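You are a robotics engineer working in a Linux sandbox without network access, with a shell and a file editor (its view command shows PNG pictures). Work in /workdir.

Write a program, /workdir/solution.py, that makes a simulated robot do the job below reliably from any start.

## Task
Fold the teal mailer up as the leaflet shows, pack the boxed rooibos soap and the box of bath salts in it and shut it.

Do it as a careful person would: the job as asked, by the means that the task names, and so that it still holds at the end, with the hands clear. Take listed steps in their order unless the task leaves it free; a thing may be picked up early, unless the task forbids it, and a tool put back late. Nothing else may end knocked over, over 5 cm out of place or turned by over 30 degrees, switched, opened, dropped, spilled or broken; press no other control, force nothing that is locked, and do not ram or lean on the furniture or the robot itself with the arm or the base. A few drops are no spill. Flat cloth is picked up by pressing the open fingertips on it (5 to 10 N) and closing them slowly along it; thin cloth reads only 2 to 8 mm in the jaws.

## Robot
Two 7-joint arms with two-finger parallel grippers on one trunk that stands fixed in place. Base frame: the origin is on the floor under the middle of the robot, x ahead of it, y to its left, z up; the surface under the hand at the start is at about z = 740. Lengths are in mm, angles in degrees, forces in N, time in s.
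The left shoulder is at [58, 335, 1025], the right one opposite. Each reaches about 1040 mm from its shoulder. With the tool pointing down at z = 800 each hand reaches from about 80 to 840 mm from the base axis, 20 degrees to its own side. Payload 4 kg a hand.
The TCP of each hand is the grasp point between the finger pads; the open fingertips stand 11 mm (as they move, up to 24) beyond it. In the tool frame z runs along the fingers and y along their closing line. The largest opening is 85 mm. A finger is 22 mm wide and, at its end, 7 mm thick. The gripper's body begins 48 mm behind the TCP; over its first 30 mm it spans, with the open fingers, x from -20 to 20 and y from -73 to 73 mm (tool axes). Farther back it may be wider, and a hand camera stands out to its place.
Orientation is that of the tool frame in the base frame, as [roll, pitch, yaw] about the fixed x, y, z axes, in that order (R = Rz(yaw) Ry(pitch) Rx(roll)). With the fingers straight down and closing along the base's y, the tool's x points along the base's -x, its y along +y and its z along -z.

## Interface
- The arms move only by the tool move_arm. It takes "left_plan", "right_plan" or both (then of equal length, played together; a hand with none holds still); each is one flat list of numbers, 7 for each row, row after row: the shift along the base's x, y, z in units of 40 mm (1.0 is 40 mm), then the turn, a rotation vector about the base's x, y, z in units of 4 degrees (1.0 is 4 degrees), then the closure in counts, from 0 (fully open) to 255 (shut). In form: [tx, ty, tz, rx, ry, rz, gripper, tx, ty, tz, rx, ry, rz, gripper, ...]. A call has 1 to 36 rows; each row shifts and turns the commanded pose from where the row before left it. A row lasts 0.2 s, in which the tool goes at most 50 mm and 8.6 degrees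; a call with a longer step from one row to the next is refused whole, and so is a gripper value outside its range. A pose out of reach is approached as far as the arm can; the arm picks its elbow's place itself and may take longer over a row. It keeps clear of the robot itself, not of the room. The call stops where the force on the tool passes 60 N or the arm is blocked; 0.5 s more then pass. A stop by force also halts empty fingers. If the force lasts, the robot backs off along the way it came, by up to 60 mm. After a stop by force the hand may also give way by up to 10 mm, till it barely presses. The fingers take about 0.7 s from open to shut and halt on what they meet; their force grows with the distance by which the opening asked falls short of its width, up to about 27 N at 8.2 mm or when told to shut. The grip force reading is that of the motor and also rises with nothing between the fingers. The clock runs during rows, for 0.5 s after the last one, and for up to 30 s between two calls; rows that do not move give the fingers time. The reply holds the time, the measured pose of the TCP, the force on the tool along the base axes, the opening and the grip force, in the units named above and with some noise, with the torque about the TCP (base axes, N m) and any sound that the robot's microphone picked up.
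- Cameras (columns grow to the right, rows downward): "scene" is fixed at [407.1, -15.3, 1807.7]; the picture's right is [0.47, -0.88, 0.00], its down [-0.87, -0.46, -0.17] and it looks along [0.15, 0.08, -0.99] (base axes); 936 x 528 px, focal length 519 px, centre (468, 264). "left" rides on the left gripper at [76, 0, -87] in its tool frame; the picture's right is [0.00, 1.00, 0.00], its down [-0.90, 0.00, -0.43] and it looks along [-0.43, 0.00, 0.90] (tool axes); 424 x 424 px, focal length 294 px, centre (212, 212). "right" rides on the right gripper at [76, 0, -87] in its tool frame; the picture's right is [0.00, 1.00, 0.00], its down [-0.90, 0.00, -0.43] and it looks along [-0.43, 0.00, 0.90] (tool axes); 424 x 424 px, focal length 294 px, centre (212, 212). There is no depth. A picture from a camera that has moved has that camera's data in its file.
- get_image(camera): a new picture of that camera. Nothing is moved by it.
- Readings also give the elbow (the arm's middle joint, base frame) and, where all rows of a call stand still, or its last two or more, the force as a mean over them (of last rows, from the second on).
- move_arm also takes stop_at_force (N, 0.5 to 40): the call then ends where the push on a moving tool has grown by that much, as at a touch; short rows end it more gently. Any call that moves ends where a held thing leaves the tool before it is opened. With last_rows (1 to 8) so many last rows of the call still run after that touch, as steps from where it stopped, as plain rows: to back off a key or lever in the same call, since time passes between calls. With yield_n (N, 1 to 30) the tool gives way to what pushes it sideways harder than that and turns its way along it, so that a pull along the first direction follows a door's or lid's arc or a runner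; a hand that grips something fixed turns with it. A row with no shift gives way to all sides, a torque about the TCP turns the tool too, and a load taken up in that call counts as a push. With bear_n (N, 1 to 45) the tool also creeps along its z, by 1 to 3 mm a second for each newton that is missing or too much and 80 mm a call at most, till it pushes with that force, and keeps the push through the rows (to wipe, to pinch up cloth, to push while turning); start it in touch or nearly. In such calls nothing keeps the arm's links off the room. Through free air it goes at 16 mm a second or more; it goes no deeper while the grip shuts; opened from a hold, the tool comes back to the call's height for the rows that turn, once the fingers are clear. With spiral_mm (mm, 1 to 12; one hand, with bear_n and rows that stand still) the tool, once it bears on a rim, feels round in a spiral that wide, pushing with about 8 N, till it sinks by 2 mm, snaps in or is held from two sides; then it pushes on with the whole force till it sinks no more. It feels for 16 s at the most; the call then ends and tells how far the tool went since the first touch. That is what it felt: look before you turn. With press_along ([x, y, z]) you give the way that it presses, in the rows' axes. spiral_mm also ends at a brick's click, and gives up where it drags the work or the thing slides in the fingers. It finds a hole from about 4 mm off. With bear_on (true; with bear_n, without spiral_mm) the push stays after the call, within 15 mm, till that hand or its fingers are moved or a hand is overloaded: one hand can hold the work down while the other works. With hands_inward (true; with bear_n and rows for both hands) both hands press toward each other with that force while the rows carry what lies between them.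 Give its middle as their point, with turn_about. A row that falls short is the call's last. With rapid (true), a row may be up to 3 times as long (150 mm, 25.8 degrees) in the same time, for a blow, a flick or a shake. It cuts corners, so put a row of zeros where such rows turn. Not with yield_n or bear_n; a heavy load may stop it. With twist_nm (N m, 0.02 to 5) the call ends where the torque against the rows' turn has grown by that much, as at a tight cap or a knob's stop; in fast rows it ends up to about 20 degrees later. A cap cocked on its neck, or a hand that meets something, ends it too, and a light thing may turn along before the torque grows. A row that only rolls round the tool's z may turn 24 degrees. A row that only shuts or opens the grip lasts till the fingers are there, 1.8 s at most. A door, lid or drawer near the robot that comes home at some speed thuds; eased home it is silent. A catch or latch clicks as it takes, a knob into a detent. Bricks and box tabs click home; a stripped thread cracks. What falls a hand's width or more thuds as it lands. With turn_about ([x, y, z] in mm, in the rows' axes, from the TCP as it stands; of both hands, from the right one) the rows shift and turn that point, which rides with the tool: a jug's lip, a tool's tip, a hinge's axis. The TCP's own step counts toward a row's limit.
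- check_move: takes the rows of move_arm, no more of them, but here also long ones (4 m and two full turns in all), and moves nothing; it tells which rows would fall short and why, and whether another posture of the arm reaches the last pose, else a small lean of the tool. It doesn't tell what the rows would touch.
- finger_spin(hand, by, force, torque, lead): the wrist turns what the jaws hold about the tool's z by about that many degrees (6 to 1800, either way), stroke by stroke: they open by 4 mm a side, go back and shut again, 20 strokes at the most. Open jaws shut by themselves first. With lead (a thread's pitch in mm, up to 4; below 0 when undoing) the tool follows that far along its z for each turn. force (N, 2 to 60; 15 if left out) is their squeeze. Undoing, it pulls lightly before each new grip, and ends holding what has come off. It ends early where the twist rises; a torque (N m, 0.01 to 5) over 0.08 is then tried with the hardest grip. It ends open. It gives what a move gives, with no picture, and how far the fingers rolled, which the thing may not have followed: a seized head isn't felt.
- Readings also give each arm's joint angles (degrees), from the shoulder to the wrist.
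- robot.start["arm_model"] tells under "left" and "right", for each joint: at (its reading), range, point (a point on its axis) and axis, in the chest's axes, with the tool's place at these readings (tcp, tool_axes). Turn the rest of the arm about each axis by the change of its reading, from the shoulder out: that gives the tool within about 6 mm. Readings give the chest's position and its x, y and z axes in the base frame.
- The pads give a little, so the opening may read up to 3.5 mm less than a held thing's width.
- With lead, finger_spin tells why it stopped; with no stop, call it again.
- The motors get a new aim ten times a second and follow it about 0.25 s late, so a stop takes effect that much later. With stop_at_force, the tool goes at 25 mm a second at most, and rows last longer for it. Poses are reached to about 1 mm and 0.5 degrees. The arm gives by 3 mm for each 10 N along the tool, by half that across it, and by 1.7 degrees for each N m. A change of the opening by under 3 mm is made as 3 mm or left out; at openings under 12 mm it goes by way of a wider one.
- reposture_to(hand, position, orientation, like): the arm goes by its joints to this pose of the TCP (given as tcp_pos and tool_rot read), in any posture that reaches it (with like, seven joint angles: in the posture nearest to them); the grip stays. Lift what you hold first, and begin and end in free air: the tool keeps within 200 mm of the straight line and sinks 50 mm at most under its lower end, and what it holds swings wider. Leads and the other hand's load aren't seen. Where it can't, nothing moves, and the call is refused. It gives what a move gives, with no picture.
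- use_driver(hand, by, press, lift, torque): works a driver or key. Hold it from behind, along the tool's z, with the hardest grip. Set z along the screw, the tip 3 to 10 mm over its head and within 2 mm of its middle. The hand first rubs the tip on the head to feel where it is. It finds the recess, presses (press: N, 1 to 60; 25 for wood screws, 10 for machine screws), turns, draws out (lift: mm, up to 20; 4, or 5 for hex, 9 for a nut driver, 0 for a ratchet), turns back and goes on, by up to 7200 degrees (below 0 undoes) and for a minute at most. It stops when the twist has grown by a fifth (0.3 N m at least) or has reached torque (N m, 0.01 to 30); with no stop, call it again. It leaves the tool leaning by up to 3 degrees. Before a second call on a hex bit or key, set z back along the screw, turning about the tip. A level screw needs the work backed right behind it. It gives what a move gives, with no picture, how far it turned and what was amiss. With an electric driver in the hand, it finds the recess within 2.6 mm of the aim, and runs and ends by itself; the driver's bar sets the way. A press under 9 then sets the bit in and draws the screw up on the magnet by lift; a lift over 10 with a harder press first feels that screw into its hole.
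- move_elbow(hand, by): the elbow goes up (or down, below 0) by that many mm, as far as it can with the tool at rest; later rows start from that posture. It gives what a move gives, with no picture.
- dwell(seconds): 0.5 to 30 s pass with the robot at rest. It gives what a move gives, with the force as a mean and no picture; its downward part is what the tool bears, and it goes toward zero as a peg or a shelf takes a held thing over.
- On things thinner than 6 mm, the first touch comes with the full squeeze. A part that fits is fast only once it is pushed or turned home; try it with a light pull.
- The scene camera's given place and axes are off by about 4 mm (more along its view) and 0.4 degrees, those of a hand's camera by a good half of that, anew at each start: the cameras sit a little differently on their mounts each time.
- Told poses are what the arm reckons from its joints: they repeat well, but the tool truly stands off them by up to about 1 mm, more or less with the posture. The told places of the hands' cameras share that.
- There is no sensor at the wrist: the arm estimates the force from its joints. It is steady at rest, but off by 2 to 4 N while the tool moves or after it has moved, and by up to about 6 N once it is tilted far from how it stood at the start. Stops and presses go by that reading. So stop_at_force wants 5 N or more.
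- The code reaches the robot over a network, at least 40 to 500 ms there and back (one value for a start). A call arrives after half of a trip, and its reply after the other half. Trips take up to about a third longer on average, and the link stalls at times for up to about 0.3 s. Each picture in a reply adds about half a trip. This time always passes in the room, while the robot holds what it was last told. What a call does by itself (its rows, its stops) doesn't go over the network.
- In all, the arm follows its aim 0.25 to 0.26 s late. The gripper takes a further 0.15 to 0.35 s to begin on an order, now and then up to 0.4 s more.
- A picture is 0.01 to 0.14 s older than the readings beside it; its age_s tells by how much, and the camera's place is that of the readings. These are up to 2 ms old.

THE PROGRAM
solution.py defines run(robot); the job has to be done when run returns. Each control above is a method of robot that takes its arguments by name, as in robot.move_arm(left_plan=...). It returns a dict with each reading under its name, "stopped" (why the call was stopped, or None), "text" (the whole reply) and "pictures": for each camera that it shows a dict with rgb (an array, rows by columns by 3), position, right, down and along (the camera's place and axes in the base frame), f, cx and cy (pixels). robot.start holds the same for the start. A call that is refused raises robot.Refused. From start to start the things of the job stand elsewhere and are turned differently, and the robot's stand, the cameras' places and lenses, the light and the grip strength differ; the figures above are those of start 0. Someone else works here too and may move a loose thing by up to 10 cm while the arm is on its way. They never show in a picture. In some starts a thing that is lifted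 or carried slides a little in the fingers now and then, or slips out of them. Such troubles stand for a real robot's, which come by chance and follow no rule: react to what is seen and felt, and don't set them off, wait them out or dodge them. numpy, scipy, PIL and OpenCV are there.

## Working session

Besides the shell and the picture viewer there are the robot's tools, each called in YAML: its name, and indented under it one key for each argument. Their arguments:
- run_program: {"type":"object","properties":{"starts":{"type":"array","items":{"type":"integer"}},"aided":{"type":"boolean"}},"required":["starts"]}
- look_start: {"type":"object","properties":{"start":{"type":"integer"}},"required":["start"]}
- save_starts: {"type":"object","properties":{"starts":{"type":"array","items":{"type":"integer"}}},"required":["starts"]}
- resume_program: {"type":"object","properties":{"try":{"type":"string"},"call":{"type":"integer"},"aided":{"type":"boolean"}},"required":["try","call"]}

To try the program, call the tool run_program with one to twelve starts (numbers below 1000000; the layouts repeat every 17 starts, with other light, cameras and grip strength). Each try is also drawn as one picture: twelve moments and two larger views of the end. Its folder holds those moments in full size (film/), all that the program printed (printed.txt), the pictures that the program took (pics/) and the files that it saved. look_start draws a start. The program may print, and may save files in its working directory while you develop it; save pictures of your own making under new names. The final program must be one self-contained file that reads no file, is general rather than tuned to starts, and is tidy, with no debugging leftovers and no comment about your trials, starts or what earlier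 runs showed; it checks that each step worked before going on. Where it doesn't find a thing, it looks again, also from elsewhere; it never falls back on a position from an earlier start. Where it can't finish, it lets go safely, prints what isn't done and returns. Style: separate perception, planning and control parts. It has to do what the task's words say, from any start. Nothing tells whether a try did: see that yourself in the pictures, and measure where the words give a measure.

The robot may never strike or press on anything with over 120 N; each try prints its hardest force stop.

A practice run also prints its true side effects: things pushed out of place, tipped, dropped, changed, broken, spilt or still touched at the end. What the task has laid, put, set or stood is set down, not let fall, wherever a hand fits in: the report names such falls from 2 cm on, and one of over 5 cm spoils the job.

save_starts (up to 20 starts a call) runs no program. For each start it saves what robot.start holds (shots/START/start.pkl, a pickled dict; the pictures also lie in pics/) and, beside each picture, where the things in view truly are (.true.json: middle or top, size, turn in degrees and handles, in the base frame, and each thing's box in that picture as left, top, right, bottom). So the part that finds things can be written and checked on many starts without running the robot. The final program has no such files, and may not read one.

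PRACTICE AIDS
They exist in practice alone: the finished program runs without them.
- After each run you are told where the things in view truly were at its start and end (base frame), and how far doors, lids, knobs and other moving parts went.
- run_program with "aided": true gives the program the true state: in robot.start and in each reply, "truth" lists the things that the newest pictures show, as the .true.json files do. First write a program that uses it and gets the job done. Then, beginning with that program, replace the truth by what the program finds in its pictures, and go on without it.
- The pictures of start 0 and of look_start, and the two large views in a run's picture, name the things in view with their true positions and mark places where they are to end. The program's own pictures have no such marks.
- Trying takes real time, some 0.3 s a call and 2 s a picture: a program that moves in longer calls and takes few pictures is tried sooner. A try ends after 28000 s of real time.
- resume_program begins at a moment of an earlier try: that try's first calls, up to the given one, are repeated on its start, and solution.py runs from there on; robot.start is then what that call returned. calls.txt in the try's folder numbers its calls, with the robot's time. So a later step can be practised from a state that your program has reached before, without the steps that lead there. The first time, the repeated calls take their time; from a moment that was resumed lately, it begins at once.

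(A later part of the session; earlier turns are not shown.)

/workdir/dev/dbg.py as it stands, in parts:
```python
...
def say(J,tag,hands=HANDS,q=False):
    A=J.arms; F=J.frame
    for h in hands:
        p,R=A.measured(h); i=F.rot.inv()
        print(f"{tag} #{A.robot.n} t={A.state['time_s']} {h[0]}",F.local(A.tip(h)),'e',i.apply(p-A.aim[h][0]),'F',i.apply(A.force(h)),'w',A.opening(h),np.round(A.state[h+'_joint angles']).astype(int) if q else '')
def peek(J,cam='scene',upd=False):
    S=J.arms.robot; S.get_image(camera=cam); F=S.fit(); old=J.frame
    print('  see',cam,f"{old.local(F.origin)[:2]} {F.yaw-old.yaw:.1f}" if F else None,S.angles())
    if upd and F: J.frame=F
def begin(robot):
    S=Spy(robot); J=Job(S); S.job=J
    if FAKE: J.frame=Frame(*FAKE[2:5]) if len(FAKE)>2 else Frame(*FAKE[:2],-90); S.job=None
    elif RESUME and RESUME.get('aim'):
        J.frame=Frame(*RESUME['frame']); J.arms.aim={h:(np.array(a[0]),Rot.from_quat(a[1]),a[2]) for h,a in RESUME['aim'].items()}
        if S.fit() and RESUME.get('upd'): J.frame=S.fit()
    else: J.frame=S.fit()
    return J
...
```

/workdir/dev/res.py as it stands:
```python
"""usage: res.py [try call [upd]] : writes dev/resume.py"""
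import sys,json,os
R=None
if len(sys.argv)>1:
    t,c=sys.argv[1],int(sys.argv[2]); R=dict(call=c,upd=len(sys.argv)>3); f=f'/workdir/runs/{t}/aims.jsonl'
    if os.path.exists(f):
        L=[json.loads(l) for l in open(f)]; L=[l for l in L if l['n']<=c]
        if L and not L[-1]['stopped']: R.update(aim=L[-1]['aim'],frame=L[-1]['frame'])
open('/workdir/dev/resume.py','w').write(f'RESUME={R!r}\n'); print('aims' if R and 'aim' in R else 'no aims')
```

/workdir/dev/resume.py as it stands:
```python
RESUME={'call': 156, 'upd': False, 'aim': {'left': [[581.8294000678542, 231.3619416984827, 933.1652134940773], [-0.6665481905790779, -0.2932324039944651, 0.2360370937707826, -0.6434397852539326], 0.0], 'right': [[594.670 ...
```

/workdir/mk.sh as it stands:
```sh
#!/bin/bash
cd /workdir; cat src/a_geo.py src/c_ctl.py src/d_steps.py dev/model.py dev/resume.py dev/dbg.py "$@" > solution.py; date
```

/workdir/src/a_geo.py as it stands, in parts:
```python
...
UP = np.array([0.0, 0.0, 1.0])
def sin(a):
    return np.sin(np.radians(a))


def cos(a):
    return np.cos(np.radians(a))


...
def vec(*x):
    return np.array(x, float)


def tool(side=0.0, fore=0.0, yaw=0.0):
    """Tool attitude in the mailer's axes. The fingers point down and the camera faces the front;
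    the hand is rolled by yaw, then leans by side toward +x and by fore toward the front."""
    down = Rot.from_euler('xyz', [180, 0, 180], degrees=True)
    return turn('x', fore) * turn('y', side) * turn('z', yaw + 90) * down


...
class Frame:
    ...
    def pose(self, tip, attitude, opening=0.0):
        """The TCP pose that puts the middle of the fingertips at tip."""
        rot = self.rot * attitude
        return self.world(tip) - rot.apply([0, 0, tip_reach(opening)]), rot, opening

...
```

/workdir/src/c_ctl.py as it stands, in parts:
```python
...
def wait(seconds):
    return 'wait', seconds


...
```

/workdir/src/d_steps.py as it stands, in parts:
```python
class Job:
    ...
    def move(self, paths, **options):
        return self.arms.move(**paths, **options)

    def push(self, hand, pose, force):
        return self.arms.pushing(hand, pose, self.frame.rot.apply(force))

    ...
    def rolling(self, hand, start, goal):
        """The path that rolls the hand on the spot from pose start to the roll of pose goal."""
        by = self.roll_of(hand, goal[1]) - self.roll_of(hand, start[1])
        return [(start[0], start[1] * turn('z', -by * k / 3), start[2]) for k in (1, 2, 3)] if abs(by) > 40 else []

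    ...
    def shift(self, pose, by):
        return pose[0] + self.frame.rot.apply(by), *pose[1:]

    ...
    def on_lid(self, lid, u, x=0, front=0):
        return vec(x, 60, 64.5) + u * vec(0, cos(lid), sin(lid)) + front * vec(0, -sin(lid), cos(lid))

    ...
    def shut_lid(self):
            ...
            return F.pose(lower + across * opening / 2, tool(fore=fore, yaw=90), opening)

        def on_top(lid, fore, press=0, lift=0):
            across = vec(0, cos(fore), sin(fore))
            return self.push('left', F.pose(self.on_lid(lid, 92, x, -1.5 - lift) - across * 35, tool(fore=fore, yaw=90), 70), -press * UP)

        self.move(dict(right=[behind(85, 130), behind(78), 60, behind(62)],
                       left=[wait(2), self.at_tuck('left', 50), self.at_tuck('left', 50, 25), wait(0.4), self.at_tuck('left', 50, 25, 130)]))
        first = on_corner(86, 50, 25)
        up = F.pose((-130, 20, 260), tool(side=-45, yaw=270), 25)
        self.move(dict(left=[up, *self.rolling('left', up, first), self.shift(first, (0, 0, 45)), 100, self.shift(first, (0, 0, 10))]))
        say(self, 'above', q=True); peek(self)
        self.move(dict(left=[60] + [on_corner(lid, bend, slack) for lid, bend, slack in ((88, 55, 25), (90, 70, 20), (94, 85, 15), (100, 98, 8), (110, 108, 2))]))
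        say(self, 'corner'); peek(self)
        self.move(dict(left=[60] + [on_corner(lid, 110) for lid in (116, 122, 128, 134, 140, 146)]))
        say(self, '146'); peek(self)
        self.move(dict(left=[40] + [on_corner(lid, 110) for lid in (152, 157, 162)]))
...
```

```bash
cd /workdir && python3 - <<'EOF'
s=open('src/d_steps.py').read()
a=s.index("        first = on_corner(86, 50, 25)")
s=s[:a]+'''        say(self, 'stop', q=True)

    def shut2(self):
        F, x = self.frame, 40

        def on_corner(lid, bend, r=30, slack=0):
            upper = self.on_lid(lid, 86, x, -1.5)
            lower = self.on_lid(lid, 114.6 + r * cos(bend) + 1.5 * sin(bend), x, r * sin(bend) - 1.5 * cos(bend))
            fore = max(np.degrees(np.arctan2(upper[2] - lower[2], upper[1] - lower[1])), -3)
            across = vec(0, cos(fore), sin(fore))
            lower = lower + 6.5 * across * (lid + bend < 175)
            opening = (upper - lower) @ across + slack
            return F.pose(lower + across * opening / 2, tool(fore=fore, yaw=90), opening)

        def on_top(lid, fore, press=0, lift=0):
            across = vec(0, cos(fore), sin(fore))
            return self.push('left', F.pose(self.on_lid(lid, 92, x, -1.5 - lift) - across * 35, tool(fore=fore, yaw=90), 70), -press * UP)

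        first = on_corner(86, 50, 46, 15)
        up = F.pose((-130, 20, 260), tool(side=-45, yaw=270), 25)
        #self.move(dict(left=[up, *self.rolling('left', up, first), self.shift(first, (0, 0, 45)), 100, self.shift(first, (0, 0, 10))]))
        self.move(dict(left=[self.shift(first, (0, 0, 10))]))
        say(self, 'above', q=True); peek(self)
        for part in (((88, 51, 46, 12), (98, 54, 46, 8), (110, 58, 46, 4), (120, 64, 46, 2)), ((126, 70, 45), (131, 76, 44), (136, 85, 42)),
                     ((141, 96, 38), (145, 106, 34), (149, 110, 31)), ((155, 110), (162, 110))):
            self.move(dict(left=[50] + [on_corner(*p) for p in part]))
            say(self, str(part[-1]), ['left']); peek(self)
        self.move(dict(left=[60, on_top(162, 30), on_top(170, 20), 30, on_top(180, 12), on_top(181, 12, 8), wait(1)]))
        say(self, 'home'); peek(self)
        self.move(dict(left=[60, on_top(180, 12, lift=10), 220, on_top(180, 12, lift=90)]))
        say(self, 'off'); peek(self)
'''
open('src/d_steps.py','w').write(s)
EOF
cat > dev/e8.py <<'EOF'
def run(robot):
    J=begin(robot)
    J.shut2()
    J.move(dict(left=[wait(5)])); peek(J)
EOF
python3 dev/res.py 036_start0 159 upd; ./mk.sh dev/e8.py
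```

```text
aims
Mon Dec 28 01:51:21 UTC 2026
```

resume_program:
  try: "036_start0"
  call: 159
  aided: true

```text
start 0: the program ran to its end; ended at 354 s after 17 calls; force stops 0; side effects: none; picture: runs/037_start0/film.png
truly, at the start (base frame, mm): teal mailer middle [577.0, 259.0, 741.0], turned -113.0 degrees; boxed rooibos soap middle [573.0, -173.0, 757.0], turned -58.0 degrees; teal mailer inside top [581.0, 257.0, 743.0], turned -113.0 degrees; box of bath salts middle [652.0, -125.0, 757.0], turned -58.0 degrees; teal mailer front wall middle [494.0, 295.0, 741.0], turned to 0.0 degrees (shut 90.0, open 0.0); toiletries board middle [612.0, -149.0, 744.0], turned -58.0 degrees; teal mailer left front ear middle [544.0, 405.0, 741.0], turned to -0.0 degrees (shut 90.0, open 0.0); teal mailer right front ear middle [447.0, 183.0, 741.0], turned to -0.0 degrees (shut 90.0, open 0.0); teal mailer left outer wall middle [629.0, 378.0, 741.0], turned to -0.0 degrees (shut 90.0, open 0.0); teal mailer right outer wall middle [525.0, 139.0, 741.0], turned to -0.0 degrees (shut 90.0, open 0.0); teal mailer back wall middle [660.0, 222.0, 741.0], turned to -0.0 degrees (shut 90.0, open 0.0); teal mailer left wall top middle [643.0, 410.0, 741.0], turned to 0.0 degrees (shut 90.0, open 0.0); teal mailer right wall top middle [512.0, 107.0, 741.0], turned to 0.0 degrees (shut 90.0, open 0.0); teal mailer left back ear middle [707.0, 334.0, 741.0], turned to 0.0 degrees (shut 90.0, open 0.0); teal mailer right back ear middle [611.0, 112.0, 741.0], turned to 0.0 degrees (shut 90.0, open 0.0); teal mailer left inner wall middle [657.0, 441.0, 741.0], turned to 0.0 degrees (shut 90.0, open 0.0)
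truly, at the end (base frame, mm): teal mailer middle [534.0, 159.0, 741.0], turned -92.0 degrees; teal mailer tuck flap middle [489.0, 160.0, 893.0], turned to 46.0 degrees (shut 90.0, open 0.0); teal mailer right back ear middle [564.0, 63.0, 771.0], turned to 89.5 degrees (shut 90.0, open 0.0); teal mailer back wall middle [593.0, 157.0, 773.0], turned to 91.2 degrees (shut 90.0, open 0.0); teal mailer right wall top middle [531.0, 64.0, 805.0], turned to 89.0 degrees (shut 90.0, open 0.0); teal mailer right lid wing middle [534.0, 72.0, 833.0], turned to 90.5 degrees (shut 90.0, open 0.0); teal mailer right outer wall middle [531.0, 60.0, 773.0], turned to 89.6 degrees (shut 90.0, open 0.0); teal mailer lid middle [554.0, 158.0, 848.0], turned to 39.5 degrees (shut 90.0, open 0.0); teal mailer left lid wing middle [539.0, 245.0, 833.0], turned to 90.3 degrees (shut 90.0, open 0.0); teal mailer left wall top middle [537.0, 254.0, 805.0], turned to 84.4 degrees (shut 90.0, open 0.0); teal mailer left outer wall middle [537.0, 257.0, 773.0], turned to 89.6 degrees (shut 90.0, open 0.0); toiletries board middle [612.0, -149.0, 744.0], turned -58.0 degrees; mailer leaflet middle [994.0, 128.0, 873.0], turned -77.0 degrees
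truly, parts that move: teal mailer front wall turns from 90 (shut) to 0 (open) degrees: 0 at the start, 0 to 91.2 on the way, 91 at the end; teal mailer left front ear turns from 90 (shut) to 0 (open) degrees: -0 at the start, -0 to -0 on the way, -0 at the end; teal mailer right front ear turns from 90 (shut) to 0 (open) degrees: -0 at the start, -0 to -0 on the way, -0 at the end; teal mailer left outer wall turns from 90 (shut) to 0 (open) degrees: -0 at the start, -0 to 89.6 on the way, 89.6 at the end; teal mailer right outer wall turns from 90 (shut) to 0 (open) degrees: -0 at the start, -0 to 89.6 on the way, 89.6 at the end; teal mailer back wall turns from 90 (shut) to 0 (open) degrees: -0 at the start, -0 to 91.2 on the way, 91.2 at the end; teal mailer left wall top turns from 90 (shut) to 0 (open) degrees: 0 at the start, 0 to 84.7 on the way, 84.4 at the end; teal mailer right wall top turns from 90 (shut) to 0 (open) degrees: 0 at the start, 0 to 89.2 on the way, 89 at the end
above #160 t=331.6 l [ 40.5  64.2 220.9] e [0.5 0.2 0.4] F [ 0.1 -0.5  0.1] w 44.0 [ -3  60 -78  54  56 100  40]
above #160 t=331.6 r [53.5 75.  45.4] e [0.4 0.4 0.4] F [-2.7 -2.  -1.1] w 0.0 [ 22  68  13  60 -70  73  11]
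  see scene [0. 0.] 0.0 bw=90 fw=89 liw=95 llw=90 lwt=85 lid=-5 rlw=91 row=90 rwt=89 tf=48
(120, 64, 46, 2) #162 t=335.2 l [ 40.8 -11.  160.9] e [ 0.8 -0.   0.5] F [-0.7 -1.4  0.1] w 64.9 
  see scene [0. 0.] 0.0 bw=90 fw=89 liw=95 llw=90 lwt=85 lid=34 rlw=91 row=90 rwt=89 tf=53
(136, 85, 42) #164 t=337.8 l [ 41.1 -28.5 122.7] e [ 1.  -0.5  1.3] F [ 1.1 -3.1  1.6] w 54.8 
  see scene [-0.5  3. ] 0.5 bw=90 fw=89 liw=95 llw=90 lwt=85 lid=48 rlw=90 row=90 rwt=89 tf=76
  TXT ['stopped in row 4 (left hand): the held thing left the tool; the commanded pose is now the measured one']
(149, 110, 31) #167 t=340.7 l [ 40.6 -30.  102.5] e [ 0.5 -0.7  0.8] F [-0.4 -4.7  2.3] w 36.7 
  see scene [-0.5  4. ] 0.5 bw=90 fw=90 liw=95 llw=90 lwt=85 lid=59 rlw=90 row=90 rwt=89 tf=100
(162, 110) #169 t=342.4 l [ 41.  -33.2  94.8] e [ 0.9  2.5 12.4] F [-3.  -4.1 24.1] w 44.9 
  see scene [-0.5  4.2] 0.3 bw=91 fw=91 liw=95 llw=90 low=90 lwt=84 lid=60 rlw=90 row=90 rwt=89 tf=105
home #171 t=345.9 l [ 40.6 -64.3  59.3] e [1.3 2.8 5.9] F [-1.  -0.8 13. ] w 72.8 
home #171 t=345.9 r [53.  74.4 45. ] e [-0.  -0.2 -0. ] F [-2.3 -1.8 -1.1] w 0.0 
  see scene [-0.5  1. ] -0.6 bw=91 fw=91 liw=95 llw=90 low=90 lwt=84 lid=87 rlw=90 row=90 rwt=89 tf=44
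off #173 t=347.5 l [ 40.2 -65.7 148.4] e [ 0.2  0.6 -0.5] F [ 0.5 -0.6  0.9] w 70.8 
off #173 t=347.5 r [52.9 74.5 44.9] e [-0.1 -0.1 -0.1] F [-2.1 -2.1 -0.7] w 0.0 
  see scene [ 0. -0.] -1.1 bw=91 fw=91 liw=95 llw=90 lwt=84 lid=40 rlw=90 row=90 rwt=89 tf=46
  see scene [ 0. -0.] -1.1 bw=91 fw=91 liw=95 llw=90 lwt=84 lid=40 rlw=90 row=90 rwt=89 tf=46
```

```bash
cd /workdir && cat src/a_geo.py src/c_ctl.py && wc -l src/* dev/*.py
```

```text
import re

import numpy as np
from scipy.spatial.transform import Rotation as Rot

HANDS = ('left', 'right')
SIDE = {'left': -1, 'right': 1}
OTHER = {'left': 'right', 'right': 'left'}
TABLE = 740.0
UP = np.array([0.0, 0.0, 1.0])


def sin(a):
    return np.sin(np.radians(a))


def cos(a):
    return np.cos(np.radians(a))


def turn(axis, a):
    return Rot.from_euler(axis, a, degrees=True)


def vec(*x):
    return np.array(x, float)


def tool(side=0.0, fore=0.0, yaw=0.0):
    """Tool attitude in the mailer's axes. The fingers point down and the camera faces the front;
    the hand is rolled by yaw, then leans by side toward +x and by fore toward the front."""
    down = Rot.from_euler('xyz', [180, 0, 180], degrees=True)
    return turn('x', fore) * turn('y', side) * turn('z', yaw + 90) * down


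def tip_reach(opening):
    """How far the fingertips stand beyond the TCP."""
    return np.sqrt(57.5 ** 2 - (opening / 2 - 5.7) ** 2) - 33.0


def tip_extent(attitude, direction):
    """How far the end of the shut fingers reaches from its middle along a direction."""
    d = attitude.inv().apply(direction)
    return 11 * abs(d[0]) + 7 * abs(d[1])


class Frame:
    """Axes on the table top; the mailer's have x to its right and y toward its lid."""

    def __init__(self, x, y, yaw):
        self.origin = vec(x, y, TABLE)
        self.yaw = yaw
        self.rot = turn('z', yaw)

    def world(self, p):
        return self.origin + self.rot.apply(np.array(p, float))

    def local(self, p):
        return self.rot.inv().apply(np.array(p, float) - self.origin)

    def pose(self, tip, attitude, opening=0.0):
        """The TCP pose that puts the middle of the fingertips at tip."""
        rot = self.rot * attitude
        return self.world(tip) - rot.apply([0, 0, tip_reach(opening)]), rot, opening

    def touch(self, point, attitude, direction, height=None):
        """The pose in which the shut fingers, going along direction, just touch at point."""
        tip = np.array(point, float) - np.array(direction, float) * tip_extent(attitude, direction)
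        if height is not None:
            tip[2] = height + tip_extent(attitude, -UP)
        return self.pose(tip, attitude)


SQUARE = Frame(0, 0, -90)


class Trouble(Exception):
    """A step did not work."""


def wait(seconds):
    return 'wait', seconds


class Arms:
    """Plays paths of TCP poses on both arms and keeps track of what they were told."""

    JOINT_GIVE = np.array([0.72, 0.72, 1.0, 1.0, 2.7, 2.7, 2.7]) * 1e-6

    def __init__(self, robot):
        self.robot = robot
        self.state = robot.start
        self.heard = 0
        self.model = robot.start['arm_model']
        self.aim = {h: (*self.measured(h), min(self.state[h + '_opening'], 85.0)) for h in HANDS}

    def measured(self, hand):
        rot = Rot.from_euler('xyz', self.state[hand + '_tool_rot'], degrees=True)
        return np.array(self.state[hand + '_tcp_pos']), rot

    def opening(self, hand):
        return self.state[hand + '_opening']

    def tip(self, hand):
        p, rot = self.measured(hand)
        return p + rot.apply([0, 0, tip_reach(self.opening(hand))])

    def force(self, hand):
        return np.array(self.state[hand + '_contact_force'])

    def give(self, hand):
        """The fingertip's compliance (mm/N, base axes) in the present posture."""
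        m = self.model[hand]
        rot, shift, points, axes = Rot.identity(), np.zeros(3), [], []
        for q, at, point, axis in zip(self.state[hand + '_joint angles'], m['at'], m['point'], m['axis']):
            point, axis = np.array(point), np.array(axis) / np.linalg.norm(axis)
            points.append(rot.apply(point) + shift)
            axes.append(rot.apply(axis))
            step = Rot.from_rotvec(axis * np.radians(q - at))
            shift, rot = shift + rot.apply(point - step.apply(point)), rot * step
        along = self.measured(hand)[1].apply(UP)
        lever = np.cross(axes, rot.apply(m['tcp']) + shift + 24 * along - np.array(points))
        return (lever.T * self.JOINT_GIVE) @ lever + 0.12 * np.eye(3) + 0.24 * np.outer(along, along)

    def pushing(self, hand, pose, push):
        """The aim that makes the fingertip stand at pose while it pushes with a force (base axes)."""
        return (pose[0] + self.give(hand) @ push, *pose[1:])

    def shifted(self, hand, by, opening=None):
        p, rot, now = self.aim[hand]
        return p + by, rot, now if opening is None else opening

    def _rows(self, hand, path):
        last, speed, rows = self.aim[hand], 220.0, []
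        for item in path:
            if np.isscalar(item):
                speed = item
            elif isinstance(item[0], str):
                rows += [last] * int(round(item[1] / 0.2))
            else:
                step, spin = item[0] - last[0], (item[1] * last[1].inv()).as_rotvec()
                angle = np.degrees(np.linalg.norm(spin))
                roll = np.linalg.norm(step) < 1e-6 and np.linalg.norm(np.cross(spin, last[1].apply(UP))) < 1e-6
                n = max(1, int(np.ceil(max(np.linalg.norm(step) / (speed * 0.2), angle / (23 if roll else 8.4)) - 1e-3)))
                rows += [(last[0] + step * k / n, Rot.from_rotvec(spin * k / n) * last[1], item[2]) for k in range(1, n + 1)]
                last = item
        return rows

    def move(self, left=None, right=None, carrying=False, **options):
        """Play a path on either hand or both. A path lists poses, waits and speeds (mm/s).
        Returns False where the move was cut short."""
        rows = {h: self._rows(h, path) for h, path in zip(HANDS, (left, right)) if path}
        first, count = 0, max(map(len, rows.values()))
        while first < count:
            plans = {}
            for hand, poses in rows.items():
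                flat = []
                for k in range(first, min(first + 36, count)):
                    p, rot, opening = pose = poses[min(k, len(poses) - 1)]
                    flat += [*(p - self.aim[hand][0]) / 40, *np.degrees((rot * self.aim[hand][1].inv()).as_rotvec()) / 4,
                             round(np.clip(255 - 3 * opening, 0, 255))]
                    self.aim[hand] = pose
                plans[hand + '_plan'] = [float(x) for x in flat]
            self.state = self.robot.move_arm(**plans, **options)
            self.heard += self.state['text'].count('click')
            why = self.state['stopped']
            if why and 'left the tool' in why and not carrying:
                done = first + int(re.search(r'stopped in row (\d+)', self.state['text']).group(1))
                rest = {h: rows[h][min(done, len(rows[h])) - 1:] if h in rows else [self.aim[h]] for h in HANDS}
                self.settle(HANDS)
                return self.move(**rest, **options)
            if why or 'out of reach' in self.state['text']:
                self.settle(HANDS if why else rows)
                return False
            first += 36
        return True

    def reposture(self, hand, pose, like):
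        self.state = self.robot.reposture_to(hand=hand, position=[float(x) for x in pose[0]], like=list(like),
                                             orientation=[float(a) for a in pose[1].as_euler('xyz', degrees=True)])
        self.aim[hand] = (*pose[:2], self.aim[hand][2])

    def settle(self, hands):
        for hand in hands:
            self.aim[hand] = (*self.measured(hand), self.aim[hand][2])
   74 src/a_geo.py
  111 src/c_ctl.py
  374 src/d_steps.py
   98 dev/ctl.py
   68 dev/dbg.py
   10 dev/e1.py
   14 dev/e2.py
   20 dev/e3.py
   22 dev/e4.py
    6 dev/e5.py
   10 dev/e6.py
    8 dev/e7.py
    4 dev/e8.py
   15 dev/e9.py
   41 dev/fake.py
   27 dev/kin.py
   80 dev/lib.py
    1 dev/model.py
   11 dev/mont.py
  247 dev/old_steps1.py
  239 dev/old_steps2.py
   21 dev/rect.py
    9 dev/res.py
    1 dev/resume.py
   47 dev/steps.py
 1558 total
```

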